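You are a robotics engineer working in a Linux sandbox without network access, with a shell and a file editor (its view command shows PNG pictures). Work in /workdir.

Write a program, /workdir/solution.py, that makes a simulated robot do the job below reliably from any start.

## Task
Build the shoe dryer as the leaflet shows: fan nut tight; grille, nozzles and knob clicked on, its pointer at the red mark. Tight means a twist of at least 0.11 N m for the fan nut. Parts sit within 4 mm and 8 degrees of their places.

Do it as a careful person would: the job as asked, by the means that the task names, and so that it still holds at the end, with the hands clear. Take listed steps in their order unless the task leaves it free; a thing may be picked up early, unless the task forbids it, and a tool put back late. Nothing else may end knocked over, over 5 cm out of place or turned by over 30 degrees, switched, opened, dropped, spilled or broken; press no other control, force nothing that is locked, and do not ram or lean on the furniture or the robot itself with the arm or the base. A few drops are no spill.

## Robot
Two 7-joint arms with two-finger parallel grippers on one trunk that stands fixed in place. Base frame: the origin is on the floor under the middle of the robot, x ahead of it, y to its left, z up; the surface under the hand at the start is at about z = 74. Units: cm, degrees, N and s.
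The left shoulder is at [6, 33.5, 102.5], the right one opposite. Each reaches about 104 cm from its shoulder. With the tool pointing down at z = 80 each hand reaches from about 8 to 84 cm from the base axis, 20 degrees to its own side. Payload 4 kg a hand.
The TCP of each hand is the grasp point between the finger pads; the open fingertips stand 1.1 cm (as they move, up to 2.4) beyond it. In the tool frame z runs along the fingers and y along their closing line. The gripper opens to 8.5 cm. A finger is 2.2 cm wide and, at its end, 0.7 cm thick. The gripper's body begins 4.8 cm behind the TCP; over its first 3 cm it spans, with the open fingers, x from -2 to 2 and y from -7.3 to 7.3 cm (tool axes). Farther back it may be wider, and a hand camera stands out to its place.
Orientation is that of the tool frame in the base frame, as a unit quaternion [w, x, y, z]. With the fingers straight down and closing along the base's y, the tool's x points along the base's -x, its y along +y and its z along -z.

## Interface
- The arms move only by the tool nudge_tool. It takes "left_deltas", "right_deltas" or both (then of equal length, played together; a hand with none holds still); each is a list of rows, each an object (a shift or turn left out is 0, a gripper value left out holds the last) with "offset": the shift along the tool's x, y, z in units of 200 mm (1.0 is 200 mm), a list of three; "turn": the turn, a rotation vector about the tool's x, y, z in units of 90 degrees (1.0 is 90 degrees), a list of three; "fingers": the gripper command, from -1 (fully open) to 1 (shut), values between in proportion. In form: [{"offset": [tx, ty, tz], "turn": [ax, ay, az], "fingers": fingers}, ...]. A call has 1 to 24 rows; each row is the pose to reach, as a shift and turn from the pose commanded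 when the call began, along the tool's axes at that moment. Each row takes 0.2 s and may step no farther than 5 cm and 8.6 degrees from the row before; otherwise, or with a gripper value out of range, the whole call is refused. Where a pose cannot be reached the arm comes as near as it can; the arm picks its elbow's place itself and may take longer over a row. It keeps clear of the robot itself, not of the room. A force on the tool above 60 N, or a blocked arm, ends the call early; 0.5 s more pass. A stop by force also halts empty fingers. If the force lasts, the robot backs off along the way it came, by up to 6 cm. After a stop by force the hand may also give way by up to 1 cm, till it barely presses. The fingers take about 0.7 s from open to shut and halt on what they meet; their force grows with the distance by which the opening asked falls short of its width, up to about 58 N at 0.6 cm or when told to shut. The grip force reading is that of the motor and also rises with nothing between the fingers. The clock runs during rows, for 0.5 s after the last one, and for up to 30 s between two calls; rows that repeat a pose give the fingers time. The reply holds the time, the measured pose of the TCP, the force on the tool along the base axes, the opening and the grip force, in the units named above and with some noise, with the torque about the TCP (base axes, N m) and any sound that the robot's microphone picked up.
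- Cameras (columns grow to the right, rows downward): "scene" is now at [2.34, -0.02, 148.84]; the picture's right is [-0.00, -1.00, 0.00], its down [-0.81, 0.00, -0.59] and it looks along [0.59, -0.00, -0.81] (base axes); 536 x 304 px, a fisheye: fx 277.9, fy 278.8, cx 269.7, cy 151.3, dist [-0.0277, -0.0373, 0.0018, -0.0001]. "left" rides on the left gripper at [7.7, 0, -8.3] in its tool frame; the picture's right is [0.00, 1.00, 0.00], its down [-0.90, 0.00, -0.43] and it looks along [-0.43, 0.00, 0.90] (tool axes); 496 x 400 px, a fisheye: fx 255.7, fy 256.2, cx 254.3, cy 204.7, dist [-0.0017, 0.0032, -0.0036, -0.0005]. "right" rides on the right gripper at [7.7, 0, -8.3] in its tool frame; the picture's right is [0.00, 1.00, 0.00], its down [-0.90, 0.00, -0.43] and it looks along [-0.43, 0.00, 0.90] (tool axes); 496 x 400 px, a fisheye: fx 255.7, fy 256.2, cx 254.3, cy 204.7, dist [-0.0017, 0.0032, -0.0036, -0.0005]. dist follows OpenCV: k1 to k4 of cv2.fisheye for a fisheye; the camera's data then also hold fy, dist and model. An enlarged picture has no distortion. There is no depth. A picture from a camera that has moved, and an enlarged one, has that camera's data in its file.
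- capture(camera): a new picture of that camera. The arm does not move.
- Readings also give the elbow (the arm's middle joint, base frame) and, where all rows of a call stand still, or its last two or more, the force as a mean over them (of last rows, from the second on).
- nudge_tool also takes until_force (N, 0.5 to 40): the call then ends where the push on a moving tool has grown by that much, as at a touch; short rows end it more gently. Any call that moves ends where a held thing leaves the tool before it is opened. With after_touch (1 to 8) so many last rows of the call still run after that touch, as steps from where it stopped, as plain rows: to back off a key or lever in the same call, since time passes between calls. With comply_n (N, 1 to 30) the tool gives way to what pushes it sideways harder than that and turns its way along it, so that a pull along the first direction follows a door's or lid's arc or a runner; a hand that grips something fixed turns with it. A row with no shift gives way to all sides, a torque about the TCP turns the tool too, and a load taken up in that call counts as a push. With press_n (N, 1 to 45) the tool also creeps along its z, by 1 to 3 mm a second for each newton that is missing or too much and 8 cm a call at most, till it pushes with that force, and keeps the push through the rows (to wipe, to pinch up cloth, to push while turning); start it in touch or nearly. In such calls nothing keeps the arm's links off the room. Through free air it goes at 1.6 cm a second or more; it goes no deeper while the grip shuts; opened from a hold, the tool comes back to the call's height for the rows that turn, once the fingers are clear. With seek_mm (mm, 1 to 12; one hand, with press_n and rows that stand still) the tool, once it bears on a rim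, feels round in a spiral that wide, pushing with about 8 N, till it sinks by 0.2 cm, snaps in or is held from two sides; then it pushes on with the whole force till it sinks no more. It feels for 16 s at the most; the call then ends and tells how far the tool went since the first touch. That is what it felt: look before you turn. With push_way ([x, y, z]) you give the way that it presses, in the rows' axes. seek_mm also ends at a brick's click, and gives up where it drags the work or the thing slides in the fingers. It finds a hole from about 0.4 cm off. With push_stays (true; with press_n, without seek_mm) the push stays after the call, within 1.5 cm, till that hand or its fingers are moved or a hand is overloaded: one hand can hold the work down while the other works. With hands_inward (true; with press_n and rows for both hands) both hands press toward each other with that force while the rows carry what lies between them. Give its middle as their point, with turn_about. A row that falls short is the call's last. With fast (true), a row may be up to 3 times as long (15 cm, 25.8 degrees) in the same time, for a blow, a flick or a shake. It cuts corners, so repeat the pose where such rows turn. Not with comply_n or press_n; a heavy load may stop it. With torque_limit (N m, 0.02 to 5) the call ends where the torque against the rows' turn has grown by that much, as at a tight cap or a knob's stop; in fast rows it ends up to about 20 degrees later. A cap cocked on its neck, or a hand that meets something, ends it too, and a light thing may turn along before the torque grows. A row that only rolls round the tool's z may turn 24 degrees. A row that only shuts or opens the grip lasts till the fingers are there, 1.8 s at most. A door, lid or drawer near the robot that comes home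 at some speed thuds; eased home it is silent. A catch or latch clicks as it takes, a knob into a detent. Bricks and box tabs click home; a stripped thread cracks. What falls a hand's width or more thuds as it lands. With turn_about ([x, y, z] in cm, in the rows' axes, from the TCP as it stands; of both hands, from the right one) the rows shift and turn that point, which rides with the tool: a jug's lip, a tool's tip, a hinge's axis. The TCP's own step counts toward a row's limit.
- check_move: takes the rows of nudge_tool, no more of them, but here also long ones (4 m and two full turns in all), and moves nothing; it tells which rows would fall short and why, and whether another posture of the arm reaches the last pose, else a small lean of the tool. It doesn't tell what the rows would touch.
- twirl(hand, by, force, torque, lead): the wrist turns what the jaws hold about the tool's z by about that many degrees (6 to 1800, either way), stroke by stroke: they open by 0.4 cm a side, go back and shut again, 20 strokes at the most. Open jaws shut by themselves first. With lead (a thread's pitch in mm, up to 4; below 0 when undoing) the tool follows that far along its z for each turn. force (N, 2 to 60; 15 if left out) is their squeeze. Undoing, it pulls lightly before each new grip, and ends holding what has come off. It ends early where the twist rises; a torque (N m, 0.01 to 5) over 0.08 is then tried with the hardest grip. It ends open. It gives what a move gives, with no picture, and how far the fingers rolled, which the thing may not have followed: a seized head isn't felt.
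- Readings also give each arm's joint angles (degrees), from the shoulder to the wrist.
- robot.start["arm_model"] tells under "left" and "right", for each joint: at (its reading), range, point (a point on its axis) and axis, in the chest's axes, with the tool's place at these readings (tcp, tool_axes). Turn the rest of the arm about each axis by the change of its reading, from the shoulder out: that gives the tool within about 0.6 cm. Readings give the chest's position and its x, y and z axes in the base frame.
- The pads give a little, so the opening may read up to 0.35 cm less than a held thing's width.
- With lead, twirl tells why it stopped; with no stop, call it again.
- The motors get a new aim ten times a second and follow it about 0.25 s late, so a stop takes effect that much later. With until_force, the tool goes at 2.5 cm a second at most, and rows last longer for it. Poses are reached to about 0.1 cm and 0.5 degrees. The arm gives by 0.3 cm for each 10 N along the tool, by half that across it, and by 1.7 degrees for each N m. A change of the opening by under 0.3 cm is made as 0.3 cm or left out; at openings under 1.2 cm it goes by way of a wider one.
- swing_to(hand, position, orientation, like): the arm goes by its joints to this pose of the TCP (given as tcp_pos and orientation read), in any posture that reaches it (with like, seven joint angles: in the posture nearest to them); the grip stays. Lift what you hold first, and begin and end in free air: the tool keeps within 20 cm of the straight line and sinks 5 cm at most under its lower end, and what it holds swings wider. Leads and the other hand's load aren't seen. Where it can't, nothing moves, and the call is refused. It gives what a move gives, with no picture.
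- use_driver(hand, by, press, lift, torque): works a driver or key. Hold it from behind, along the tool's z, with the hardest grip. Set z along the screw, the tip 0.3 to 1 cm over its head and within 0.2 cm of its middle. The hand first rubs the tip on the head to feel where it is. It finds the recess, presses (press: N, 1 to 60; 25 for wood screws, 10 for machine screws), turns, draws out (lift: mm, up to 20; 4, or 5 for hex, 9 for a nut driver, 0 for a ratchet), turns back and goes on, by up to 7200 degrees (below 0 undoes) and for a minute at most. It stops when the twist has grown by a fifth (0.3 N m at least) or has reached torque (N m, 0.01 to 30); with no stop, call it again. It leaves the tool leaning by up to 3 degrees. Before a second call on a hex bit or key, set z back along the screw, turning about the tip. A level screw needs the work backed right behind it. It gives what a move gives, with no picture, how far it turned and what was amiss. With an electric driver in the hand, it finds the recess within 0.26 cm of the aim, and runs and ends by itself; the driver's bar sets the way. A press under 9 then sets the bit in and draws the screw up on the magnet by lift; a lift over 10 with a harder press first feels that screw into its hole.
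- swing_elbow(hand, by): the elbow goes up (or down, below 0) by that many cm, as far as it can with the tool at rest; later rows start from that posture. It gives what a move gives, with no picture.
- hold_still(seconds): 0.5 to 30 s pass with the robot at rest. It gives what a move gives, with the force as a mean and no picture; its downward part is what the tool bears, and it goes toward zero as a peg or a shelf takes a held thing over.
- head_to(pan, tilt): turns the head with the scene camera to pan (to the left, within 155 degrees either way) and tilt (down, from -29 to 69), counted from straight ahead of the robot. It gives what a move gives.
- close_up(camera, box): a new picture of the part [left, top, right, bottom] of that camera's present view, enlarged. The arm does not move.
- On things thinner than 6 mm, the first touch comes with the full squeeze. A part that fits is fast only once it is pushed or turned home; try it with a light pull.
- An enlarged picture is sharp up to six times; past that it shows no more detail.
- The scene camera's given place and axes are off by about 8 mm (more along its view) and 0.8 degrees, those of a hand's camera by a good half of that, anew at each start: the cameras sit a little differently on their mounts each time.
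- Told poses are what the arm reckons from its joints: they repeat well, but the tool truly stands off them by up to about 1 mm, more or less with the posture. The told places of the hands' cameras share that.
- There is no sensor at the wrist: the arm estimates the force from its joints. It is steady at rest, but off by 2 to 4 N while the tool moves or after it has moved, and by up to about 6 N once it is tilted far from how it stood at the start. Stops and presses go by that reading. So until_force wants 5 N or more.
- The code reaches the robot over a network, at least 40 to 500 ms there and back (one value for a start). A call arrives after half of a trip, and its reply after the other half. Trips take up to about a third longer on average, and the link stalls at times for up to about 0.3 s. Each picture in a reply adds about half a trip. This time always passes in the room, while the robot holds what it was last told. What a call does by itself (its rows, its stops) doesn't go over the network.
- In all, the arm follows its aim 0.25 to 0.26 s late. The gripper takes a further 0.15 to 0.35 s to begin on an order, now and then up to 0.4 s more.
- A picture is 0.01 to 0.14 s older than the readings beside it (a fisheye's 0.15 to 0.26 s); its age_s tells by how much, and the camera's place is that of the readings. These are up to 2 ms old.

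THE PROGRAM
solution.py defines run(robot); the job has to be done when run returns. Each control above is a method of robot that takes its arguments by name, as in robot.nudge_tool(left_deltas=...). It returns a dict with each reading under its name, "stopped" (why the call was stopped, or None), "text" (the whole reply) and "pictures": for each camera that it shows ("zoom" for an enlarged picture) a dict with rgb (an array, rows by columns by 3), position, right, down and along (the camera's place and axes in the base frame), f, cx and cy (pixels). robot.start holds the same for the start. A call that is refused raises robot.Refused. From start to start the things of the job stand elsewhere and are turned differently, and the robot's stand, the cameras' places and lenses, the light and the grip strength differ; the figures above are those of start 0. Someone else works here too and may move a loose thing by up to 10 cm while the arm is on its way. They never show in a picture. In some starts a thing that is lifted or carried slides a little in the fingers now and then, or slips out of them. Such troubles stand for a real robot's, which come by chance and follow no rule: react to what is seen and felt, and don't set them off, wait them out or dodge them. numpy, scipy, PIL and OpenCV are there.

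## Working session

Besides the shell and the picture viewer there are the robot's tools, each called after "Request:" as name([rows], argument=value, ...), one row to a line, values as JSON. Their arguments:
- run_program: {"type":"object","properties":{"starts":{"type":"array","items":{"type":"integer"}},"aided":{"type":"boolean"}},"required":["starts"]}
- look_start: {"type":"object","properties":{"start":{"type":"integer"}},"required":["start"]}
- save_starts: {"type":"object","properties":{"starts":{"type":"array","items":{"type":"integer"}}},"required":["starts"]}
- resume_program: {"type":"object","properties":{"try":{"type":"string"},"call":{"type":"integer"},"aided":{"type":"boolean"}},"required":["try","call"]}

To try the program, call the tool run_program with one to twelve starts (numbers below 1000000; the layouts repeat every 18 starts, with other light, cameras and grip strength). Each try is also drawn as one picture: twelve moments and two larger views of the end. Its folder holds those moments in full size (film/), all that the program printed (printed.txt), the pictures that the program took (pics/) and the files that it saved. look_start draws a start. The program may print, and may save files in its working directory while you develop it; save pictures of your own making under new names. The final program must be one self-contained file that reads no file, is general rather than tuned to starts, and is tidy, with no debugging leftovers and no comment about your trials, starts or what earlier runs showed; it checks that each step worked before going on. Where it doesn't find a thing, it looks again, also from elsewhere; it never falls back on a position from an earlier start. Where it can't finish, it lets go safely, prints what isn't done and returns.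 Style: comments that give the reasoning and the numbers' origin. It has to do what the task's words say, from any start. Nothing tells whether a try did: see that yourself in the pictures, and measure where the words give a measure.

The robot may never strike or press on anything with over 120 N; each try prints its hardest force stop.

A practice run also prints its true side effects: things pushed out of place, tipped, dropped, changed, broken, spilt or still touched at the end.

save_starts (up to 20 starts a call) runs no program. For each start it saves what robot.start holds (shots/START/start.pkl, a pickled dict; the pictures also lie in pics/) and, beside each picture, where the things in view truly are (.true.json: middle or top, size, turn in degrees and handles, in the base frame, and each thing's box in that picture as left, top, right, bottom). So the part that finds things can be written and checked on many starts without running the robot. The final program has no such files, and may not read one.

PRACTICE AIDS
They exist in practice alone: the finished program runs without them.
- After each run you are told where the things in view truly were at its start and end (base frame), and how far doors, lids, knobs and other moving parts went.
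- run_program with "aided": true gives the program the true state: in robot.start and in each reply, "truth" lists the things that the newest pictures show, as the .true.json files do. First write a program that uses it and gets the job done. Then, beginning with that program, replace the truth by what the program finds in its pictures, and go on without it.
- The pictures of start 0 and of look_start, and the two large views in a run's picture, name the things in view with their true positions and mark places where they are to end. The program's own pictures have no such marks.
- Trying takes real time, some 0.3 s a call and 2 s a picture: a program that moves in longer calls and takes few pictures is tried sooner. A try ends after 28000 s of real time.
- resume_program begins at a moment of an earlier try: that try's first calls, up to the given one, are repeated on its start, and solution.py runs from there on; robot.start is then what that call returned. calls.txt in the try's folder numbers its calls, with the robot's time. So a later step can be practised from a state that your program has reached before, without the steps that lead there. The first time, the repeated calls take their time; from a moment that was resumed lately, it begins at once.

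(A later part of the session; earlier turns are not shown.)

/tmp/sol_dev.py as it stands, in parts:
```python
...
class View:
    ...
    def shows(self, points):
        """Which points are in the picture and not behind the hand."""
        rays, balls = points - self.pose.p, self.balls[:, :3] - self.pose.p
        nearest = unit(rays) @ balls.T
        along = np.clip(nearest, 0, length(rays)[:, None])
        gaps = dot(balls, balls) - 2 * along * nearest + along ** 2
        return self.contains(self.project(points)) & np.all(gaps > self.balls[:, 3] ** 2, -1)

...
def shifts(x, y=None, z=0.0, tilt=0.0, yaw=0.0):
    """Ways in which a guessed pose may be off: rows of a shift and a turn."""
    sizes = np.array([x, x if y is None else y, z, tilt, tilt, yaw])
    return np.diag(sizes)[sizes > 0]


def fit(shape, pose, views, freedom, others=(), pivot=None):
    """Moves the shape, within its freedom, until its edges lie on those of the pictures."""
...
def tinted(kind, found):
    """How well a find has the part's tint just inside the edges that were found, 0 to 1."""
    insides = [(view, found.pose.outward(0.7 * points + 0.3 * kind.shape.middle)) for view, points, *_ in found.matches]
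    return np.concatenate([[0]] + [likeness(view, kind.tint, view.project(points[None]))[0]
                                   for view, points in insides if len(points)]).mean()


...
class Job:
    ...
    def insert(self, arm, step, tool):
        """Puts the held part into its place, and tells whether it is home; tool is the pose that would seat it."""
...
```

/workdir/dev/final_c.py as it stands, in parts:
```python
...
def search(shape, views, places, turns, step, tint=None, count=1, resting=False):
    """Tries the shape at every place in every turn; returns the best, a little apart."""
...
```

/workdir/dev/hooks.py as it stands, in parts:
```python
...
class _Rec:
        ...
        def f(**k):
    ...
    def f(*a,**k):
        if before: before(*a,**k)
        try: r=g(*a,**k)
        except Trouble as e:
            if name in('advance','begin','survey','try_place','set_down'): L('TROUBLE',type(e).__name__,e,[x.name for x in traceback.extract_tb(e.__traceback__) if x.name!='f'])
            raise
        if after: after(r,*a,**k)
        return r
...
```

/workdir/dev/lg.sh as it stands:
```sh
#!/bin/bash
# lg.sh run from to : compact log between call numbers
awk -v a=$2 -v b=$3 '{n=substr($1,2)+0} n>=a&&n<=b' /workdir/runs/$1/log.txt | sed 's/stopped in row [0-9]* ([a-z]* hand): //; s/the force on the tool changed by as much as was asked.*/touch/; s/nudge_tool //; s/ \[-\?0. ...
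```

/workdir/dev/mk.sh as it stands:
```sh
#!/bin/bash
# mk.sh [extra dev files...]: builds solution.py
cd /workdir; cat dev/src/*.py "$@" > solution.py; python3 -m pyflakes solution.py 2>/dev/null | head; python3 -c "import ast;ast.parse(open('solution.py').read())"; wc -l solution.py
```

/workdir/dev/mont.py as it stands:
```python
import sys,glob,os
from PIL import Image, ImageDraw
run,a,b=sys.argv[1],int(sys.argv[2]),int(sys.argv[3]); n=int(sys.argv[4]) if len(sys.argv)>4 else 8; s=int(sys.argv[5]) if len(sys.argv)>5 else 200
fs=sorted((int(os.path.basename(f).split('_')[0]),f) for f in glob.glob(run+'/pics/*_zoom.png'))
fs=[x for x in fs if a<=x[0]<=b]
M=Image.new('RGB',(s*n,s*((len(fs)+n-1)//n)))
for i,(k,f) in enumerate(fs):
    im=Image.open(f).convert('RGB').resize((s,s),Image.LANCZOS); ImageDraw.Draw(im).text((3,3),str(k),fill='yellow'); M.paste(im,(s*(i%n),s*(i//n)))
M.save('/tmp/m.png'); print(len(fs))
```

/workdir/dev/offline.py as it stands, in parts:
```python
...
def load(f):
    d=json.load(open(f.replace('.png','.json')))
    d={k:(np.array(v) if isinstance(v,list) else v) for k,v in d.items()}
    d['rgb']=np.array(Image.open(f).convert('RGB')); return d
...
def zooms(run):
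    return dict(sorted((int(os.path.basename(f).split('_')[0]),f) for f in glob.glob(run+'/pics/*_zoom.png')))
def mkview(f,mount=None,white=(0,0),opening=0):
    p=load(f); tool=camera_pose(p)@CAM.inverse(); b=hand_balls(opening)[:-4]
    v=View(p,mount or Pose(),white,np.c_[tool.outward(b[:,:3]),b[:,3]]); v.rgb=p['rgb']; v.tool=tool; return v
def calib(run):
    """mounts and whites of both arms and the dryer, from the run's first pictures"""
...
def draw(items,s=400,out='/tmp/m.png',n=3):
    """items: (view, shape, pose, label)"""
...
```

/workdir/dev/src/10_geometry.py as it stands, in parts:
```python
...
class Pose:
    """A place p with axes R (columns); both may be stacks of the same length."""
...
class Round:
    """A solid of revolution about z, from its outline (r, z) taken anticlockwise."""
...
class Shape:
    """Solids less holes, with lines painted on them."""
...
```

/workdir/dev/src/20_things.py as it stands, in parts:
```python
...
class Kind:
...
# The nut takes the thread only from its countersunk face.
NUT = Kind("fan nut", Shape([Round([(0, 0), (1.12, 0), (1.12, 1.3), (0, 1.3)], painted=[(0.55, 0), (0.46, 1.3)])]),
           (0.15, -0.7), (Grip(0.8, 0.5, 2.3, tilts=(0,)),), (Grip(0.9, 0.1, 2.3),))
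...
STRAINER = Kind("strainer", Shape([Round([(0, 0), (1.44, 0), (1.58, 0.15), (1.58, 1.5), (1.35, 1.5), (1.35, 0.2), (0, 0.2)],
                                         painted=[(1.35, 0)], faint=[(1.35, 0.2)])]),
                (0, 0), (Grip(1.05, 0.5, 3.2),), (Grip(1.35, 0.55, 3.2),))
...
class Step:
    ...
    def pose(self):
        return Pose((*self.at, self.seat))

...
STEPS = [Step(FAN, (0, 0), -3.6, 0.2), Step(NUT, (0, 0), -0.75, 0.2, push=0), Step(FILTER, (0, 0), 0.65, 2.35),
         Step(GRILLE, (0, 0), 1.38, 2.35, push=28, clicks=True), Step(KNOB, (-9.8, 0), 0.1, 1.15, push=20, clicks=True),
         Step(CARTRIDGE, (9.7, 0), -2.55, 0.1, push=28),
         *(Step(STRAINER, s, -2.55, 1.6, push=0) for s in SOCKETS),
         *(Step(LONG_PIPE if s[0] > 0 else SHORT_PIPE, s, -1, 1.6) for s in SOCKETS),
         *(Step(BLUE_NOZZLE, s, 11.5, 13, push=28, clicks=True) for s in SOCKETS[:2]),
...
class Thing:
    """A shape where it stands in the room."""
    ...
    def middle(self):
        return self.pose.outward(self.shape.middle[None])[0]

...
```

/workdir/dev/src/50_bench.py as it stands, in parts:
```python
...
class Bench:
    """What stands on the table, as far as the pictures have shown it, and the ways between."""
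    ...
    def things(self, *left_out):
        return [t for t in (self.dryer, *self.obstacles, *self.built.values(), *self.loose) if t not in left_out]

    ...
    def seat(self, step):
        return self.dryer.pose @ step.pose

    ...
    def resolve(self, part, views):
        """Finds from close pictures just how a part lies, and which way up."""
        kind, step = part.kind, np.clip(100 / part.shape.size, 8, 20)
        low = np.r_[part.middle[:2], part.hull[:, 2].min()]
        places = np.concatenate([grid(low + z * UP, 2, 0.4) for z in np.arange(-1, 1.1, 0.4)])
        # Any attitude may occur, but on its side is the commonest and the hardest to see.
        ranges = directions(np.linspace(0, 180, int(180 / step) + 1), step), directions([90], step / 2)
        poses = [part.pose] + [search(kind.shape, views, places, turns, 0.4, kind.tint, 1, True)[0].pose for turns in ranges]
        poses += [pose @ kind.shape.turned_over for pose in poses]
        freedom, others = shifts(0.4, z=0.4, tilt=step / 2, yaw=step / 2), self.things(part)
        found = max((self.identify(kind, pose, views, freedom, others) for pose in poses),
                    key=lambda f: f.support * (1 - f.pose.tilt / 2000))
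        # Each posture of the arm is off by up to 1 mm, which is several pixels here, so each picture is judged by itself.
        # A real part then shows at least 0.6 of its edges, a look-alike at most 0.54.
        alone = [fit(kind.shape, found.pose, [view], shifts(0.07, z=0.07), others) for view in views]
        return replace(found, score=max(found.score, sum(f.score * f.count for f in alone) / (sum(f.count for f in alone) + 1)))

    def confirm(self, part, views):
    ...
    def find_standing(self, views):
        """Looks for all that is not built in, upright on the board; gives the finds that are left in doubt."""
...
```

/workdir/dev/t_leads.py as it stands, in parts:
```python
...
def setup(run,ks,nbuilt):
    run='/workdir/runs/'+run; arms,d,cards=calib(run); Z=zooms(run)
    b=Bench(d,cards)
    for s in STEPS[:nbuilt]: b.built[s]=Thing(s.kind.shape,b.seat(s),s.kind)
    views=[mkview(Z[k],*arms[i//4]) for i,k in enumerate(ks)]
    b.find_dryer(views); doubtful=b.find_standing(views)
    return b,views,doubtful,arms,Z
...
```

```bash
cd /workdir; python3 - <<'E'
import sys; sys.path.insert(0,'dev'); from ed import sub
sub('50_bench.py','''        # A real part then shows at least 0.6 of its edges, a look-alike at most 0.54.
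''','''        # A real part then shows 0.6 of its edges or more, and its tint; a look-alike shows about half of them.
''')
sub('50_bench.py','''        return replace(found, score=max(found.score, sum(f.score * f.count for f in alone) / (sum(f.count for f in alone) + 1)))
''','''        score = np.average([f.score for f in alone], weights=[f.count + 1 for f in alone])
        return replace(found, score=max(found.score, score) * min(tinted(kind, found) / 0.4, 1))
''')
E
ls dev/*.py | tr '\n' ' '; grep -l DROP dev/*.py | head -3; cat $(grep -l "injected" dev/*.py | head -1) | head -60
```

```text
dev/aid_head.py dev/aid_run.py dev/base.py dev/cal0.py dev/calls.py dev/cases.py dev/drops.py dev/ed.py dev/ends.py dev/final_a.py dev/final_b.py dev/final_c.py dev/geo.py dev/hooks.py dev/knobbias.py dev/lib.py dev/mont.py dev/offline.py dev/poke.py dev/probe1.py dev/prof.py dev/scatter.py dev/t1.py dev/t_2028.py dev/t_c1.py dev/t_c2.py dev/t_cal.py dev/t_cal2.py dev/t_cal3.py dev/t_exam.py dev/t_find.py dev/t_hard.py dev/t_hard2.py dev/t_head.py dev/t_head2.py dev/t_insp.py dev/t_knob.py dev/t_knob2.py dev/t_leads.py dev/t_ov.py dev/t_plan.py dev/t_right.py dev/t_scat.py dev/t_slips.py dev/t_spot.py dev/t_str.py dev/t_str2.py dev/t_str3.py dev/t_str4.py dev/t_sur.py dev/t_trip.py dev/t_trip2.py dev/tune.py dev/tune2.py dev/tune3.py dev/aid_run.py
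dev/cases.py
dev/drops.py

# ======== development only: lets parts fall on purpose, to practise the recovery
import os,zlib
_CAP=2300
_D={'left':0,'armed':False}
_nudge=Arm.nudge
def _nudge2(self,rows,**o):
    if _D['armed'] and self.load and len(rows)>7 and not o:
        _D['armed']=False;k=int(_D['rng'].integers(2,max(3,int(.8*len(rows))-2)));kind=self.load.kind
        rows=[dict(r,**({'fingers':1-min(self.width+2,8.5)/4.25} if i>=k else {})) for i,r in enumerate(rows[:k+3])]
        _nudge(self,rows);self.load=None;_D['fell']=kind
        raise Trouble('injected drop')
    return _nudge(self,rows,**o)
Arm.nudge=_nudge2
_install=Job.install
def _install2(self,plan,step):
    _D['armed']=_D['left']>0
    try: return _install(self,plan,step)
    finally: _D['armed']=False
Job.install=_install2
def _where(job,kind):
    b=job.bench;job.robot.capture(camera='scene')
    c=[t for t in _S['truth'] if t['name']==_NM[kind.name] and not any(p.kind is kind and length(p.middle-t['centre'])<1 for p in b.things())]
    return c[0] if len(c)==1 else None
def _work(self):
    rng=_D['rng']=np.random.default_rng(zlib.crc32(self.robot.start['pictures']['scene']['rgb'].tobytes()))
    if not any(self.attempt(self.begin) for _ in range(3)): return
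    name,todo=_MENU[int(rng.integers(len(_MENU)))];L('MENU',name);bad=set()
    for k,drops in todo:
        step=STEPS[k]
        if step.at in bad: continue
        _D['left']=drops;known=_D.get('known',True);tries=0
        while tries<6 and step not in self.bench.built:
            tries+=1;_D['fell']=None
            known=known or self.attempt(self.survey,step)
            if known and step not in self.bench.built: known=self.attempt(self.advance,step)
            if _D['fell']:
                tries=0;_D['left']-=1;t=_where(self,step.kind)
                easy=t and t['tilt']<2 and abs(t['foot_top_z'][0]-74.9)<.15
                L('DROP',step.kind.name,t and (t['centre'],t['tilt'],t['foot_top_z']),'easy' if easy else 'HARD')
                if easy:
                    R=spin(t['yaw']+90);self.bench.loose.append(Thing(step.kind.shape,Pose(np.array(t['centre'])-step.kind.shape.middle,R).at_height(self.bench.level(BOARD)),step.kind));known=True
                else: _D['left']=0
        _D['known']=known
        L('RESULT',k,step.kind.name,'ok' if step in self.bench.built else 'FAILED')
        if step not in self.bench.built:
            bad.add(step.at);_D['known']=False
Job.work=_work
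_MENU=[('front',[(0,1),(1,6),(2,3),(3,3),(4,6),(5,2)]),
       ('knob on',[(2,0),(3,0),(4,6),(5,3),(6,4),(7,4),(8,4),(9,4)])]
```

```bash
cd /workdir; dev/mk.sh dev/hooks.py dev/drops.py
```

```text
1930 solution.py
```

Request:
run_program(starts=[1001,1002,1003,1004,1005,1006], aided=true)

```text
start 1001: the program ran to its end; ended at 2301 s after 895 calls; force stops 0; side effects: dryer knob on the floor; picture: runs/038_start1001/film.png
truly, at the start (base frame, cm): fan wheel middle [57.2, -29.2, 76.3], turned -115.0 degrees; dust filter middle [42.7, -47.3, 75.9], turned -95.0 degrees; scent cartridge middle [46.0, -40.0, 77.4], turned 1.0 degrees; lint strainer middle [47.5, 14.0, 75.6], turned -90.0 degrees; long air pipe middle [67.5, 35.0, 81.9], turned -90.0 degrees; lint strainer middle [47.5, 21.0, 75.6], turned -90.0 degrees; long air pipe middle [67.5, 21.0, 81.9], turned -90.0 degrees; lint strainer middle [47.5, 28.0, 75.6], turned -90.0 degrees; short air pipe middle [67.5, 14.0, 79.4], turned -90.0 degrees; lint strainer middle [47.5, 35.0, 75.6], turned -90.0 degrees; short air pipe middle [67.5, 28.0, 79.4], turned -90.0 degrees; fan nut middle [42.7, -33.0, 75.5], turned -168.0 degrees; fan grille middle [66.6, -41.8, 76.7], turned -172.0 degrees; timer knob middle [52.8, -39.3, 75.9], turned 133.0 degrees; blue shoe nozzle middle [57.0, 14.0, 78.0], turned -90.0 degrees; blue shoe nozzle middle [57.0, 29.0, 78.0], turned -90.0 degrees
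truly, at the end (base frame, cm): fan wheel middle [59.1, -6.9, 78.2], turned -125.0 degrees; dust filter middle [42.7, -47.3, 75.9], turned -95.0 degrees; scent cartridge middle [46.0, -40.0, 77.4], turned 1.0 degrees; lint strainer middle [47.5, 14.0, 75.6], turned -90.0 degrees; long air pipe middle [67.5, 35.0, 81.9], turned -90.0 degrees; lint strainer middle [47.5, 21.0, 75.6], turned -90.0 degrees; long air pipe middle [67.5, 21.0, 81.9], turned -90.0 degrees; lint strainer middle [47.5, 28.0, 75.6], turned -90.0 degrees; short air pipe middle [67.5, 14.0, 79.4], turned -90.0 degrees; lint strainer middle [47.5, 35.0, 75.6], turned -90.0 degrees; short air pipe middle [67.5, 28.0, 79.4], turned -90.0 degrees; fan nut middle [49.7, -10.7, 81.0], turned 127.0 degrees; fan grille middle [66.6, -41.8, 76.7], turned -172.0 degrees; timer knob middle [36.9, -14.3, 1.5], turned -49.0 degrees; blue shoe nozzle middle [57.0, 14.0, 78.0], turned -90.0 degrees; blue shoe nozzle middle [57.0, 29.0, 78.0], turned -90.0 degrees
Trouble: the fingers did not get the fan wheel.
Trouble: injected drop.
Trouble: injected drop.
Trouble: injected drop.
Trouble: the fan nut is not as it was seen.
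Trouble: the fan nut is not as it was seen.
Trouble: the fan nut is not as it was seen.
Trouble: the fan nut is not as it was seen.
Trouble: the fan nut is not as it was seen.
Trouble: the fan nut is not as it was seen.
Trouble: injected drop.
Trouble: injected drop.
Trouble: no knob is to be seen.
Trouble: no knob is to be seen.
Trouble: no knob is to be seen.
f,rows,**o)
  File "solution.py", line 859, in nudge
    reply = self.call("nudge_tool", **{f"{self.side}_deltas": rows}, **options)
  File "solution.py", line 781, in call
    reply = getattr(self.robot, control)(**arguments)
  File "solution.py", line 1829, in f
    if _S['clock']>_CAP: raise RuntimeError('time cap')
                         ^^^^^^^^^^^^^^^^^^^^^^^^^^^^^^
RuntimeError: time cap

start 1002: the program ran to its end; ended at 1483 s after 704 calls; force stops 0; side effects: none; picture: runs/038_start1002/film.png
truly, at the start (base frame, cm): fan wheel middle [55.3, -26.0, 76.3], turned 33.0 degrees; dust filter middle [27.8, -25.4, 75.9], turned 54.0 degrees; scent cartridge middle [36.0, -34.9, 77.4], turned 14.0 degrees; lint strainer middle [37.5, 19.0, 75.6], turned -90.0 degrees; long air pipe middle [54.1, 42.6, 81.9], turned 58.0 degrees; lint strainer middle [61.0, 42.5, 75.6], turned 117.0 degrees; long air pipe middle [57.5, 26.0, 81.9], turned -90.0 degrees; lint strainer middle [37.5, 33.0, 75.6], turned -90.0 degrees; short air pipe middle [57.5, 19.0, 79.4], turned -90.0 degrees; lint strainer middle [39.8, 42.1, 75.6], turned -99.0 degrees; short air pipe middle [57.5, 33.0, 79.4], turned -90.0 degrees; fan nut middle [37.8, -41.0, 75.5], turned -145.0 degrees; fan grille middle [55.5, -39.5, 76.7], turned -90.0 degrees; timer knob middle [46.4, -46.2, 75.9], turned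 174.0 degrees; blue shoe nozzle middle [47.0, 19.0, 78.0], turned -90.0 degrees; blue shoe nozzle middle [47.0, 34.0, 78.0], turned -90.0 degrees
truly, at the end (base frame, cm): fan wheel middle [55.3, -26.0, 76.3], turned 33.0 degrees; dust filter middle [49.1, -2.0, 82.0], turned 89.0 degrees; scent cartridge middle [58.8, -1.9, 80.4], turned 90.0 degrees; lint strainer middle [57.6, -12.8, 78.6], turned -78.0 degrees; long air pipe middle [54.1, 42.6, 81.9], turned 58.0 degrees; lint strainer middle [57.6, 8.8, 78.6], turned 121.0 degrees; long air pipe middle [57.5, 26.0, 81.9], turned -90.0 degrees; lint strainer middle [45.4, 7.4, 81.1], turned 177.0 degrees; short air pipe middle [57.5, 19.0, 79.4], turned -90.0 degrees; lint strainer middle [40.6, -12.8, 78.6], turned 45.0 degrees; short air pipe middle [57.5, 33.0, 79.4], turned -90.0 degrees; fan nut middle [37.8, -41.0, 75.5], turned -145.0 degrees; fan grille middle [49.1, -2.0, 83.6], turned -60.0 degrees; timer knob middle [39.3, -2.0, 81.5], turned -90.0 degrees; blue shoe nozzle middle [31.1, -21.6, 78.0], turned -119.0 degrees; blue shoe nozzle middle [47.0, 34.0, 78.0], turned -91.0 degrees
Trouble: injected drop.
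Trouble: injected drop.
Trouble: injected drop.
Trouble: the cartridge is not as it was seen.
Trouble: injected drop.
Trouble: injected drop.
Trouble: injected drop.
Trouble: injected drop.
Trouble: injected drop.
Trouble: injected drop.
Trouble: injected drop.
Trouble: no strainer can be gripped.
Trouble: injected drop.
Trouble: no strainer can be gripped.
Trouble: no strainer can be gripped.
Trouble: no strainer can be gripped.
Trouble: no strainer can be gripped.
Trouble: no strainer can be gripped.
Trouble: no strainer can be gripped.
Not done: 1 x fan wheel not fitted, 1 x fan nut not fitted, 1 x strainer not fitted, 2 x long pipe not fitted, 2 x short pipe not fitted, 2 x blue nozzle not fitted, 2 x orange nozzle not fitted.

start 1003: the program ran to its end; ended at 2064 s after 923 calls; force stops 0; side effects: none; picture: runs/038_start1003/film.png
truly, at the start (base frame, cm): fan wheel middle [57.0, -19.4, 76.3], turned 95.0 degrees; dust filter middle [28.0, -27.6, 75.9], turned -114.0 degrees; scent cartridge middle [31.1, -16.0, 77.4], turned -27.0 degrees; lint strainer middle [37.5, 24.0, 75.6], turned -90.0 degrees; long air pipe middle [53.6, 46.4, 81.9], turned 81.0 degrees; lint strainer middle [37.5, 31.0, 75.6], turned -90.0 degrees; long air pipe middle [57.5, 31.0, 81.9], turned -90.0 degrees; lint strainer middle [37.5, 38.0, 75.6], turned -90.0 degrees; short air pipe middle [57.5, 24.0, 79.4], turned -90.0 degrees; lint strainer middle [37.3, 46.9, 75.6], turned -1.0 degrees; short air pipe middle [68.0, 47.0, 75.8], turned -87.0 degrees; fan nut middle [37.5, -37.8, 75.5], turned -80.0 degrees; fan grille middle [54.1, -37.6, 76.7], turned 68.0 degrees; timer knob middle [37.4, -31.9, 75.9], turned -82.0 degrees; blue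 shoe nozzle middle [47.0, 24.0, 78.0], turned -90.0 degrees; blue shoe nozzle middle [47.0, 39.0, 78.0], turned -90.0 degrees
truly, at the end (base frame, cm): fan wheel middle [57.0, -19.4, 76.3], turned 95.0 degrees; dust filter middle [49.1, 3.0, 82.0], turned -68.0 degrees; scent cartridge middle [58.8, 2.9, 80.4], turned -90.0 degrees; lint strainer middle [57.6, 13.8, 78.6], turned -146.0 degrees; long air pipe middle [53.6, 46.4, 81.9], turned 81.0 degrees; lint strainer middle [57.6, -7.8, 78.6], turned -120.0 degrees; long air pipe middle [35.7, 36.6, 81.9], turned -90.0 degrees; lint strainer middle [40.6, -7.7, 78.6], turned -71.0 degrees; short air pipe middle [57.5, 24.0, 79.4], turned -90.0 degrees; lint strainer middle [40.6, 13.8, 78.6], turned -130.0 degrees; short air pipe middle [68.0, 47.0, 75.8], turned -87.0 degrees; fan nut middle [37.5, -37.8, 75.5], turned -80.0 degrees; fan grille middle [49.1, 3.0, 83.6], turned 113.0 degrees; timer knob middle [39.3, 3.0, 81.5], turned -88.0 degrees; blue shoe nozzle middle [46.9, 24.0, 78.0], turned -90.0 degrees; blue shoe nozzle middle [47.0, 39.0, 78.0], turned -90.0 degrees
Trouble: injected drop.
Trouble: injected drop.
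Trouble: injected drop.
Trouble: injected drop.
Trouble: injected drop.
Trouble: the fingers met something beside the cartridge.
Trouble: the fingers met something beside the cartridge.
Trouble: injected drop.
Trouble: injected drop.
Trouble: injected drop.
Trouble: injected drop.
Trouble: injected drop.
Trouble: injected drop.
Trouble: a part slipped out of the fingers.
Trouble: injected drop.
Not done: 1 x fan wheel not fitted, 1 x fan nut not fitted, 2 x long pipe not fitted, 2 x short pipe not fitted, 2 x blue nozzle not fitted, 2 x orange nozzle not fitted.

start 1004: the program ran to its end; ended at 2302 s after 766 calls; force stops 0; side effects: none; picture: runs/038_start1004/film.png
truly, at the start (base frame, cm): fan wheel middle [56.5, -25.5, 76.3], turned -90.0 degrees; dust filter middle [33.4, -38.9, 75.9], turned -40.0 degrees; scent cartridge middle [48.6, -23.9, 77.4], turned 130.0 degrees; lint strainer middle [37.5, 19.0, 75.6], turned -90.0 degrees; long air pipe middle [62.6, 42.4, 81.9], turned 1.0 degrees; lint strainer middle [37.5, 26.0, 75.6], turned -90.0 degrees; long air pipe middle [57.5, 26.0, 81.9], turned -90.0 degrees; lint strainer middle [37.5, 33.0, 75.6], turned -90.0 degrees; short air pipe middle [57.5, 19.0, 79.4], turned -90.0 degrees; lint strainer middle [37.5, 40.0, 75.6], turned -90.0 degrees; short air pipe middle [53.9, 42.6, 79.4], turned -166.0 degrees; fan nut middle [35.2, -21.0, 75.5], turned 11.0 degrees; fan grille middle [56.3, -40.2, 76.7], turned -105.0 degrees; timer knob middle [41.9, -28.0, 75.9], turned -102.0 degrees; blue shoe nozzle middle [47.0, 19.0, 78.0], turned -90.0 degrees; blue shoe nozzle middle [47.0, 34.0, 78.0], turned -90.0 degrees
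truly, at the end (base frame, cm): fan wheel middle [49.1, -2.1, 78.2], turned -84.0 degrees; dust filter middle [49.1, -2.0, 82.1], turned -16.0 degrees; scent cartridge middle [48.6, -23.9, 77.4], turned 130.0 degrees; lint strainer middle [37.5, 19.0, 75.6], turned -90.0 degrees; long air pipe middle [62.6, 42.5, 81.9], turned 1.0 degrees; lint strainer middle [37.5, 26.0, 75.6], turned -90.0 degrees; long air pipe middle [57.5, 26.0, 81.9], turned -90.0 degrees; lint strainer middle [37.5, 33.0, 75.6], turned -90.0 degrees; short air pipe middle [57.5, 19.0, 79.4], turned -90.0 degrees; lint strainer middle [37.5, 40.0, 75.6], turned -90.0 degrees; short air pipe middle [53.9, 42.6, 79.4], turned -166.0 degrees; fan nut middle [49.0, -2.0, 80.3], turned 34.0 degrees; fan grille middle [52.3, -25.1, 79.3], turned -89.0 degrees; timer knob middle [37.6, -6.5, 81.4], turned -96.0 degrees; blue shoe nozzle middle [47.0, 19.0, 78.0], turned -90.0 degrees; blue shoe nozzle middle [47.0, 34.0, 78.0], turned -90.0 degrees
Trouble: injected drop.
Trouble: injected drop.
Trouble: injected drop.
Trouble: injected drop.
Trouble: injected drop.
Trouble: injected drop.
Trouble: no grille can be gripped.
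Trouble: no grille can be gripped.
Trouble: no grille can be gripped.
Trouble: no grille can be gripped.
Trouble: no grille can be gripped.
Trouble: no grille can be gripped.
Trouble: injected drop.
Trouble: injected drop.
f,rows,**o)
  File "solution.py", line 859, in nudge
    reply = self.call("nudge_tool", **{f"{self.side}_deltas": rows}, **options)
  File "solution.py", line 781, in call
    reply = getattr(self.robot, control)(**arguments)
  File "solution.py", line 1829, in f
    if _S['clock']>_CAP: raise RuntimeError('time cap')
                         ^^^^^^^^^^^^^^^^^^^^^^^^^^^^^^
RuntimeError: time cap

start 1005: the program ran to its end; ended at 2305 s after 1079 calls; force stops 0; side effects: none; picture: runs/038_start1005/film.png
truly, at the start (base frame, cm): fan wheel middle [50.0, -24.0, 76.3], turned -81.0 degrees; dust filter middle [28.4, -34.7, 75.9], turned 158.0 degrees; scent cartridge middle [38.7, -36.3, 77.4], turned -70.0 degrees; lint strainer middle [37.5, 19.0, 75.6], turned -90.0 degrees; long air pipe middle [57.5, 40.0, 81.9], turned -90.0 degrees; lint strainer middle [37.5, 26.0, 75.6], turned -90.0 degrees; long air pipe middle [57.5, 26.0, 81.9], turned -90.0 degrees; lint strainer middle [37.5, 33.0, 75.6], turned -90.0 degrees; short air pipe middle [57.5, 19.0, 79.4], turned -90.0 degrees; lint strainer middle [37.5, 40.0, 75.6], turned -90.0 degrees; short air pipe middle [57.5, 33.0, 79.4], turned -90.0 degrees; fan nut middle [39.5, -22.0, 75.5], turned -169.0 degrees; fan grille middle [55.5, -39.5, 76.7], turned -90.0 degrees; timer knob middle [39.6, -27.6, 75.9], turned -73.0 degrees; blue shoe nozzle middle [47.0, 19.0, 78.0], turned -90.0 degrees; blue shoe nozzle middle [47.0, 34.0, 78.0], turned -90.0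 degrees
truly, at the end (base frame, cm): fan wheel middle [50.0, -24.0, 76.3], turned -81.0 degrees; dust filter middle [49.0, -2.0, 82.0], turned -158.0 degrees; scent cartridge middle [58.7, -1.9, 80.4], turned -90.0 degrees; lint strainer middle [57.5, -12.8, 78.6], turned -146.0 degrees; long air pipe middle [57.5, 40.0, 81.9], turned -90.0 degrees; lint strainer middle [29.0, 41.5, 76.5], turned 30.0 degrees; long air pipe middle [57.5, 26.0, 81.9], turned -90.0 degrees; lint strainer middle [40.6, -12.8, 78.6], turned 78.0 degrees; short air pipe middle [57.5, 19.0, 79.4], turned -90.0 degrees; lint strainer middle [57.5, 8.8, 78.6], turned -150.0 degrees; short air pipe middle [57.5, 33.0, 79.4], turned -90.0 degrees; fan nut middle [39.5, -22.0, 75.5], turned -169.0 degrees; fan grille middle [49.0, -2.0, 83.6], turned -60.0 degrees; timer knob middle [39.2, -2.0, 81.5], turned -90.0 degrees; blue shoe nozzle middle [47.0, 19.1, 78.0], turned -90.0 degrees; blue shoe nozzle middle [47.0, 34.0, 78.0], turned -90.0 degrees
Trouble: injected drop.
Trouble: injected drop.
Trouble: the fingers did not get the knob.
Trouble: injected drop.
Trouble: injected drop.
Trouble: injected drop.
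Trouble: the strainer is not as it was seen.
Trouble: injected drop.
Trouble: injected drop.
Trouble: injected drop.
Trouble: injected drop.
Trouble: injected drop.
Trouble: injected drop.
Trouble: the strainer is not as it was seen.
Trouble: the fingers met something beside the strainer.
Trouble: no strainer is to be seen.
f,rows,**o)
  File "solution.py", line 859, in nudge
    reply = self.call("nudge_tool", **{f"{self.side}_deltas": rows}, **options)
  File "solution.py", line 781, in call
    reply = getattr(self.robot, control)(**arguments)
  File "solution.py", line 1829, in f
    if _S['clock']>_CAP: raise RuntimeError('time cap')
                         ^^^^^^^^^^^^^^^^^^^^^^^^^^^^^^
RuntimeError: time cap

start 1006: the program ran to its end; ended at 1498 s after 592 calls; force stops 0; side effects: none; picture: runs/038_start1006/film.png
truly, at the start (base frame, cm): fan wheel middle [61.5, -35.5, 76.3], turned -90.0 degrees; dust filter middle [47.9, -39.6, 75.9], turned 77.0 degrees; scent cartridge middle [34.9, -37.8, 77.4], turned -122.0 degrees; lint strainer middle [42.5, 9.0, 75.6], turned -90.0 degrees; long air pipe middle [62.5, 30.0, 81.9], turned -90.0 degrees; lint strainer middle [42.5, 16.0, 75.6], turned -90.0 degrees; long air pipe middle [62.5, 16.0, 81.9], turned -90.0 degrees; lint strainer middle [42.5, 23.0, 75.6], turned -90.0 degrees; short air pipe middle [62.5, 9.0, 79.4], turned -90.0 degrees; lint strainer middle [38.1, 31.1, 75.6], turned -113.0 degrees; short air pipe middle [62.5, 23.0, 79.4], turned -90.0 degrees; fan nut middle [34.4, -46.8, 75.5], turned -45.0 degrees; fan grille middle [60.5, -49.5, 76.7], turned -90.0 degrees; timer knob middle [47.4, -56.4, 75.9], turned -116.0 degrees; blue shoe nozzle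 middle [52.0, 9.0, 78.0], turned -90.0 degrees; blue shoe nozzle middle [52.0, 24.0, 78.0], turned -90.0 degrees
truly, at the end (base frame, cm): fan wheel middle [54.0, -12.0, 78.2], turned 39.0 degrees; dust filter middle [54.1, -12.0, 82.0], turned -90.0 degrees; scent cartridge middle [63.8, -11.9, 80.4], turned 90.0 degrees; lint strainer middle [42.5, 9.0, 75.6], turned -90.0 degrees; long air pipe middle [62.5, 30.0, 81.9], turned -90.0 degrees; lint strainer middle [42.5, 16.0, 75.6], turned -90.0 degrees; long air pipe middle [62.5, 16.0, 81.9], turned -90.0 degrees; lint strainer middle [42.5, 23.0, 75.6], turned -90.0 degrees; short air pipe middle [62.5, 9.0, 79.4], turned -90.0 degrees; lint strainer middle [38.1, 31.1, 75.6], turned -113.0 degrees; short air pipe middle [62.5, 23.0, 79.4], turned -90.0 degrees; fan nut middle [54.1, -12.0, 80.3], turned 99.0 degrees; fan grille middle [54.1, -12.0, 83.6], turned 31.0 degrees; timer knob middle [44.3, -12.0, 81.5], turned -90.0 degrees; blue shoe nozzle middle [52.0, 9.0, 78.0], turned -90.0 degrees; blue shoe nozzle middle [52.0, 24.0, 78.0], turned -90.0 degrees
Trouble: injected drop.
Trouble: injected drop.
Trouble: injected drop.
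Trouble: injected drop.
Trouble: injected drop.
Trouble: injected drop.
Trouble: injected drop.
Trouble: injected drop.
Trouble: injected drop.
Trouble: injected drop.
Not done: 4 x strainer not fitted, 2 x long pipe not fitted, 2 x short pipe not fitted, 2 x blue nozzle not fitted, 2 x orange nozzle not fitted.
```

```bash
cd /workdir; cp dev/final_c.py solution.py; for s in 1 2 3 4 5 6; do echo "== 100$s"; grep -hE "DROP.*HARD|RESULT.*FAIL" runs/038_start100$s/log.txt | cut -c1-120; done; echo; grep -h " examined" runs/038_*/log.txt | python3 -c "
import sys,re,numpy as np
T=[];F=[]
for l in sys.stdin:
    s=float(re.search(r'score ([-\d.]+)',l).group(1)); m=re.search(r'err\[(.*?)\]',l)
    e=np.linalg.norm([float(x) for x in m.group(1).split(',')]) if m else 99
    (T if e<0.8 else F).append(s)
print('true',len(T),sorted(T)[:10]); print('false',len(F),sorted(F)[::-1][:10])"
```

```text
== 1001
[128 296s] DROP fan nut ([49.6, -10.7, 81.0], 180, [80.4, 81.7]) HARD
[406 867s] RESULT 1 fan nut FAILED
[458 971s] DROP knob ([36.9, -14.3, 1.5], 84, [-0.6, 3.5]) HARD
== 1002
[105 248s] DROP knob ([49.7, -11.1, 81.4], 0, [80.4, 82.4]) HARD
[189 406s] DROP cartridge ([45.9, -21.1, 76.0], 90, [74.9, 77.1]) HARD
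[324 679s] DROP strainer ([45.7, 8.0, 81.1], 0, [80.4, 81.9]) HARD
[450 954s] DROP strainer ([49.0, 6.4, 81.1], 0, [80.4, 81.9]) HARD
[577 1238s] DROP strainer ([45.4, 7.4, 81.1], 0, [80.4, 81.9]) HARD
[703 1480s] RESULT 9 strainer FAILED
== 1003
[149 340s] DROP knob ([34.1, 0.6, 77.9], 0, [76.9, 78.9]) HARD
[391 894s] DROP cartridge ([50.9, -5.0, 82.9], 90, [80.4, 85.4]) HARD
[570 1269s] DROP strainer ([54.6, 7.7, 81.1], 0, [80.4, 81.9]) HARD
[695 1531s] DROP strainer ([40.0, -2.8, 81.1], 180, [80.4, 81.9]) HARD
[804 1757s] DROP strainer ([43.8, 17.0, 81.1], 0, [80.4, 81.9]) HARD
== 1004
[126 284s] DROP fan nut ([38.4, -7.3, 81.0], 0, [80.4, 81.7]) HARD
[211 617s] DROP filter ([44.8, -12.0, 82.4], 14, [80.1, 84.7]) HARD
[279 748s] DROP grille ([52.3, -25.1, 79.3], 32, [74.5, 84.1]) HARD
[653 2001s] RESULT 3 grille FAILED
[739 2253s] DROP knob ([37.6, -6.5, 81.4], 0, [80.4, 82.4]) HARD
== 1005
[107 235s] DROP knob ([34.1, -10.0, 76.4], 84, [74.3, 78.4]) HARD
[334 701s] DROP cartridge ([51.9, -14.0, 82.9], 0, [80.4, 85.4]) HARD
[412 847s] DROP strainer ([49.3, 10.4, 81.1], 0, [80.4, 81.9]) HARD
[475 969s] DROP strainer ([37.5, 26.0, 77.6], 0, [76.9, 78.4]) HARD
[581 1162s] DROP strainer ([45.0, 5.3, 81.1], 0, [80.4, 81.9]) HARD
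[745 1503s] DROP strainer ([40.4, 16.3, 75.6], 180, [74.9, 76.4]) HARD
== 1006
[54 153s] DROP fan wheel ([56.7, -20.6, 82.5], 11, [80.3, 84.6]) HARD
[132 315s] DROP fan nut ([47.6, -34.9, 76.0], 30, [74.7, 77.3]) HARD
[222 672s] DROP filter ([51.4, -29.3, 78.7], 49, [74.6, 82.9]) HARD
[319 895s] DROP grille ([55.3, -18.3, 83.6], 15, [79.9, 87.3]) HARD
[429 1171s] DROP knob ([42.4, -19.0, 81.4], 0, [80.4, 82.4]) HARD
[503 1316s] DROP cartridge ([52.5, -24.8, 81.5], 90, [80.4, 82.6]) HARD

true 62 [0.12, 0.27, 0.31, 0.63, 0.66, 0.7, 0.71, 0.72, 0.72, 0.73]
false 105 [0.82, 0.8, 0.78, 0.71, 0.7, 0.65, 0.6, 0.59, 0.55, 0.49]
```

```bash
cd /workdir; grep -H " examined" runs/038_*/log.txt | python3 -c "
import sys,re,numpy as np
for l in sys.stdin:
    s=float(re.search(r'score ([-\d.]+)',l).group(1)); m=re.search(r'err\[(.*?)\]',l)
    e=np.linalg.norm([float(x) for x in m.group(1).split(',')]) if m else 99
    if (e<0.8)!=(s>0.54): print(l[14:18],l.split('log.txt:')[1].strip()[:130])"; dev/lg.sh 038_start1001 128 225 150 | grep -v "fit identify\|fit refined"
```

```text
1001 [51 145s]  examined [55.0, 36.7, 77.6] score 0.71 tilt 92
1001 [174 392s]  examined [56.0, 36.8, 77.6] score 0.65 tilt 90
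1002 [513 1095s]  examined [30.1, 4.0, 78.1] score 0.70 tilt 0
1003 [244 565s]  examined [34.1, 1.4, 75.9] score 0.80 tilt 180 err[0.03, 0.79, -1.99] truetilt 0 dyaw 167
1003 [843 1840s]  examined [40.7, -7.7, 80.1] score 0.60 tilt 171 err[0.05, -0.01, 1.52] truetilt 0
1003 [879 1947s]  examined [57.7, -7.7, 80.0] score 0.59 tilt 6 err[0.12, 0.11, 1.42] truetilt 0
1004 [320 847s]  examined [51.3, -25.1, 78.0] score 0.82 tilt 148 err[-1.01, -0.02, -1.31] truetilt 32
1004 [380 1055s]  examined [48.9, -23.7, 77.9] score 0.27 tilt 89 err[0.32, 0.15, 0.47] truetilt 0 dyaw 155
1004 [513 1512s]  examined [48.5, -24.0, 77.6] score 0.31 tilt 12 err[-0.05, -0.07, 0.15] truetilt 0 dyaw 169
1004 [631 1894s]  examined [48.7, -23.9, 77.9] score 0.12 tilt 90 err[0.07, -0.02, 0.53] truetilt 0 dyaw -42
1005 [535 1073s]  examined [41.3, 18.8, 75.7] score 0.78 tilt 179 err[3.82, -7.17, -1.94] truetilt 0
1005 [976 2030s]  examined [40.5, -12.8, 80.0] score 0.55 tilt 2 err[-0.11, -0.02, 1.45] truetilt 0
[128 296s] DROP fan nut ([49.6, -10.7, 81.0], 180, [80.4, 81.7]) HARD
[148 329s]  try_place
[150 338s]   inspect None
[153 345s]     {'until_force': 9} z 82.88 F [-1.4, -0.5, 2.6] touch
[154 347s]   pressed proud -0.49
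[155 347s]   inspect None
[161 357s]  examine fan nut [49.7, -10.7, 81.0] tilt 176
[167 377s]  examined [49.7, -10.7, 81.1] score 0.83 tilt 1 err[0.09, 0.02, 0.08] truetilt 180
[167 377s]  examine orange nozzle [55.9, 39.4, 76.8] tilt 78
[174 392s]  examined [56.0, 36.8, 77.6] score 0.65 tilt 90 
[174 392s] survey: missing [] dryer [59.04, -6.97, 80.41] 0.04 odd [('fan nut', [49.7, -10.7, 81.1], 1, 'err[0.09, 0.02, 0.08] truetilt 180'), ('orang
[174 392s] survey: missing [] dryer [59.04, -6.97, 80.41] 0.04 odd [('fan nut', [49.7, -10.7, 81.1], 1, 'err[0.09, 0.02, 0.08] truetilt 180'), ('orang
[174 392s] == step 1 fan nut
[174 392s]  plan right tilt 0 merit -1.9 from [49.7, -10.7, 80.4] ptilt 1 to [59.0, -7.0, 79.7]
[176 400s]  swing left [-76.6, 28.9, -74.9, 89.9, 28.2, 82.6, -20.1]
[179 408s]   fit pick fan nut score 0.82 shown 1.00 n 262 moved [0.01, -0.02, -0.0] err[0.1, -0.0, 0.08] truetilt 180
[179 408s]   fit pick fan nut score 0.84 shown 1.00 n 272 moved [-0.02, -0.01, -0.01] err[0.09, -0.02, 0.07] truetilt 180
[179 408s] TROUBLE Trouble the fan nut is not as it was seen ['advance', '_install2', 'install', 'pick']
[200 445s]  try_place
[202 452s]   inspect None
[205 458s]     {'until_force': 9} z 82.91 F [0.7, 0.3, 2.2] touch
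[206 460s]   pressed proud -0.46
[207 460s]   inspect None
[214 473s]  examine fan nut [49.7, -10.7, 81.0] tilt 177
[219 487s]  swing right [-77.6, 33.0, -81.1, 89.7, 32.8, 85.6, -24.9]
[222 496s]  examined [49.7, -10.7, 81.1] score 0.84 tilt 1 err[-0.01, 0.02, 0.08] truetilt 180
[222 496s] survey: missing [] dryer [59.04, -6.96, 80.41] 0.03 odd [('orange nozzle', [56.0, 36.8, 77.5], 90, ''), ('fan nut', [49.7, -10.7, 81.1], 1,
[222 496s] survey: missing [] dryer [59.04, -6.96, 80.41] 0.03 odd [('orange nozzle', [56.0, 36.8, 77.5], 90, ''), ('fan nut', [49.7, -10.7, 81.1], 1,
[222 496s] == step 1 fan nut
[222 496s]  plan right tilt 0 merit -1.9 from [49.7, -10.7, 80.4] ptilt 1 to [59.0, -7.0, 79.7]
[225 502s]   fit pick fan nut score 0.85 shown 1.00 n 259 moved [0.03, 0.01, -0.0] err[0.01, 0.03, 0.08] truetilt 180
[225 502s]   fit pick fan nut score 0.85 shown 1.00 n 271 moved [-0.01, -0.02, -0.0] err[-0.0, 0.02, 0.08] truetilt 180
[225 502s] TROUBLE Trouble the fan nut is not as it was seen ['advance', '_install2', 'install', 'pick']
```

```bash
cd /workdir; dev/lg.sh 038_start1002 450 705 210 | grep -E "examined|survey|plan|TROUBLE" | sed 's/dryer \[.*odd/odd/' | cut -c1-200 | head -24; grep -h "fit pick fan nut" runs/0[23]*/log.txt | awk '{print $8}' | paste - - | awk '{printf "%s/%s ",$1,$2}'; ls runs/038_start1001/pics | grep zoom.png | sort -n | awk -F_ '$1>=175 && $1<=225 {printf "%s ", $1}'; python3 dev/mont.py runs/038_start1001 185 215 6 260
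```

```text
[469 983s] survey: missing [] odd []
[469 983s]  plan left tilt 0 merit 2.3 from [47.0, 19.0, 74.9] ptilt 0 to [31.1, -21.5, 74.9]
[492 1041s]  examined [31.0, -21.6, 78.2] score 0.73 tilt 0 err[-0.09, 0.02, 0.16] truetilt 0
[492 1041s]  plan left tilt 0 merit 1.7 from [47.0, 26.5, 74.9] ptilt 0 to [30.1, 4.0, 74.9]
[513 1095s]  examined [30.1, 4.0, 78.1] score 0.70 tilt 0 
[513 1095s]  plan left tilt 10 merit -2.4 from [45.6, 30.2, 74.9] ptilt 0 to [40.6, -12.8, 81.6]
[530 1135s] TROUBLE Trouble no strainer can be gripped ['advance']
[560 1198s]  examined [40.4, 8.9, 81.5] score 0.39 tilt 2 err[-8.58, 2.51, 0.36] truetilt 0
[566 1210s]  examined [48.9, 6.4, 81.2] score 0.83 tilt 0 err[-0.06, 0.05, 0.05] truetilt 0
[566 1210s] survey: missing [] odd [('strainer', [48.9, 6.4, 81.2], 0, 'err[-0.06, 0.05, 0.05] truetilt 0')]
[566 1210s]  plan right tilt 0 merit -1.2 from [48.9, 6.4, 80.4] ptilt 0 to [40.5, 8.8, 81.6]
[575 1234s] TROUBLE Trouble injected drop ['advance', '_install2', 'install', 'carry', 'travel', 'go', 'follow', '_nudge2']
[597 1271s] survey: missing [] odd []
[597 1271s] TROUBLE Trouble no strainer can be gripped ['advance']
[618 1311s] survey: missing [] odd []
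[618 1311s] TROUBLE Trouble no strainer can be gripped ['advance']
[639 1351s] survey: missing [] odd []
[639 1351s] TROUBLE Trouble no strainer can be gripped ['advance']
[660 1391s] survey: missing [] odd []
[660 1391s] TROUBLE Trouble no strainer can be gripped ['advance']
[681 1431s] survey: missing [] odd []
[681 1431s] TROUBLE Trouble no strainer can be gripped ['advance']
[702 1471s] survey: missing [] odd []
[702 1471s] TROUBLE Trouble no strainer can be gripped ['advance']
0.89/0.66 0.89/0.66 0.84/0.65 0.88/0.66 0.90/0.70 0.90/0.70 0.90/0.69 0.90/0.69 0.84/0.63 0.88/0.66 0.86/0.65 0.87/0.66 0.87/0.66 0.85/0.65 0.89/0.67 0.86/0.65 0.88/0.67 0.85/0.64 0.89/0.67 0.89/0.67 0.84/0.65 0.86/0.65 0.90/0.69 0.89/0.67 0.90/0.69 0.89/0.68 0.85/0.64 0.88/0.66 0.84/0.62 0.84/0.62 0.87/0.65 0.87/0.65 0.89/0.68 0.89/0.67 0.87/0.68 0.85/0.65 0.83/0.66 0.87/0.65 0.87/0.65 0.89/0.66 0.84/0.65 0.82/0.61 0.89/0.67 0.87/0.65 0.88/0.66 0.88/0.67 0.89/0.67 0.85/0.64 0.90/0.69 0.86/0.64 0.88/0.66 0.87/0.66 0.86/0.65 0.88/0.66 0.89/0.66 0.87/0.66 0.86/0.65 0.84/0.62 0.88/0.66 0.83/0.61 0.86/0.65 0.76/0.49 0.82/0.84 0.85/0.85 0.84/0.85 0.84/0.84 0.83/0.83 0.84/0.84 0.88/0.68 0.89/0.58 0.87/0.70 0.87/0.67 0.90/0.68 0.85/0.63 0.84/0.63 0.84/0.63 0.84/0.87 0.65/ 175 178 183 186 188 190 193 195 197 200 202 205 210 216 218 220 222 10
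```

View /tmp/m.png

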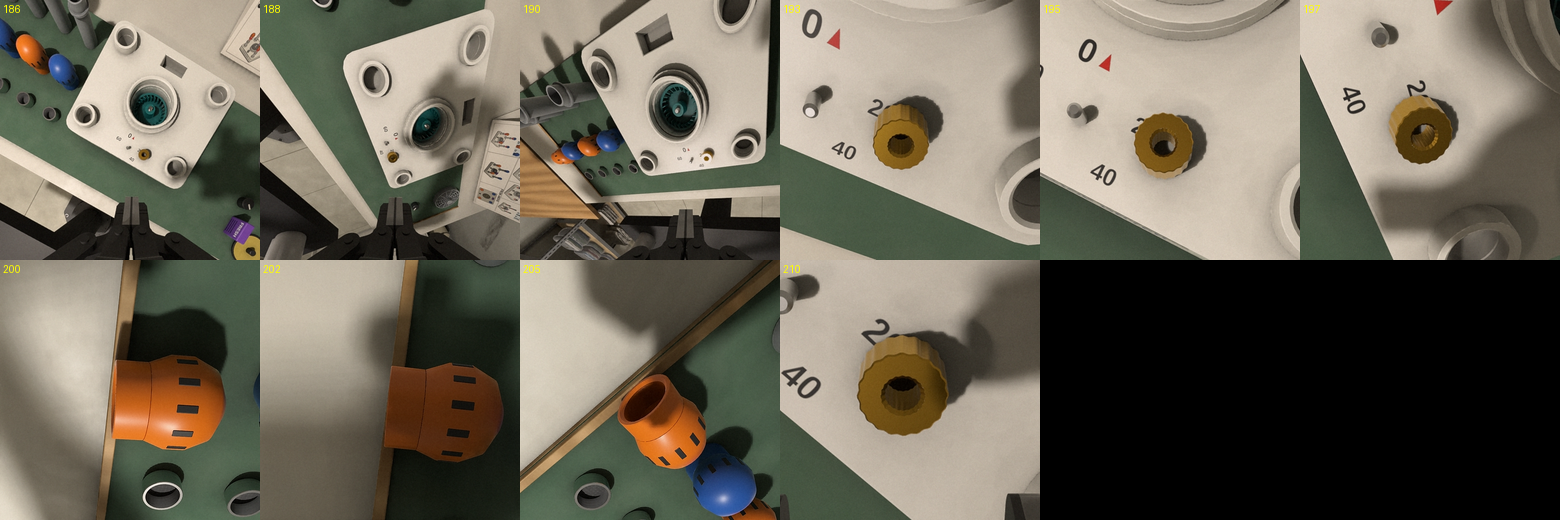

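```bash
cd /workdir; python3 - <<'E'
import sys; sys.path.insert(0,'dev'); from ed import sub
sub('20_things.py','''NUT = Kind("fan nut", Shape([Round([(0, 0), (1.12, 0), (1.12, 1.3), (0, 1.3)], painted=[(0.55, 0), (0.46, 1.3)])]),''','''NUT = Kind("fan nut", Shape([Round([(0, 0), (1.12, 0), (1.12, 1.3), (0, 1.3)], painted=[(0.55, 0), (0.44, 0), (0.46, 1.3)])]),''')
E
cd dev; cat > t_1002.py <<'E'
from t_leads import *
run='/workdir/runs/038_start1001'; arms,d,cards=calib(run); Z=zooms(run); b=Bench(d,cards)
for side in (0,1):
    views=[mkview(Z[k],*arms[side]) for k in (193,195,197)]
    part=Thing(NUT.shape,Pose((49.6,-10.7,80.4)),NUT); b.loose=[part]; f=b.resolve(part,views)
    print('nut side',side,round(f.score,2),round(float(f.pose.tilt)),[round(fit(NUT.shape,p,views,shifts(0.1,z=0.1)).support) for p in (f.pose,f.pose@NUT.shape.turned_over)])
v=mkview(Z[210],*arms[1]); print('confirm',[round(fit(NUT.shape,p,[v],shifts(0.8,z=0.03)).support) for p in (f.pose,f.pose@NUT.shape.turned_over)])
run='/workdir/runs/038_start1002'; Z=zooms(run)
ks=[k for k in Z if 380<json.load(open(Z[k].replace('.png','.json')))['f']<440][-8:]; print(ks)
b,views,doubtful,arms,Z=setup('038_start1002',ks,0)
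for s in STEPS[2:9]: b.built[s]=Thing(s.kind.shape,b.seat(s),s.kind)
b.loose=[]; b.find_standing(views)
items=[]
for p in b.loose:
    if p.kind is STRAINER:
        f=fit(p.shape,p.pose,views,shifts(0.05),b.things(p)); print(np.round(p.middle,1),round(f.score,2),f.count,round(f.shown,2))
        items+=[(v,p.shape,p.pose,'') for v in views if v.shows(p.middle[None])[0]]
print([(p.kind.name,np.round(p.middle).tolist()) for p in b.loose])
if items: draw(items[:3],500)
E
python3 t_1002.py
```

```text
nut side 0 0.67 178 [154, 117]
nut side 1 0.81 179 [295, 246]
confirm [163, 136]
[184, 572]
[37.6 19.  75.6] 0.75 79 0.46
[('strainer', [38.0, 19.0, 76.0]), ('blue nozzle', [31.0, -22.0, 78.0]), ('long pipe', [33.0, 7.0, 82.0])]
```

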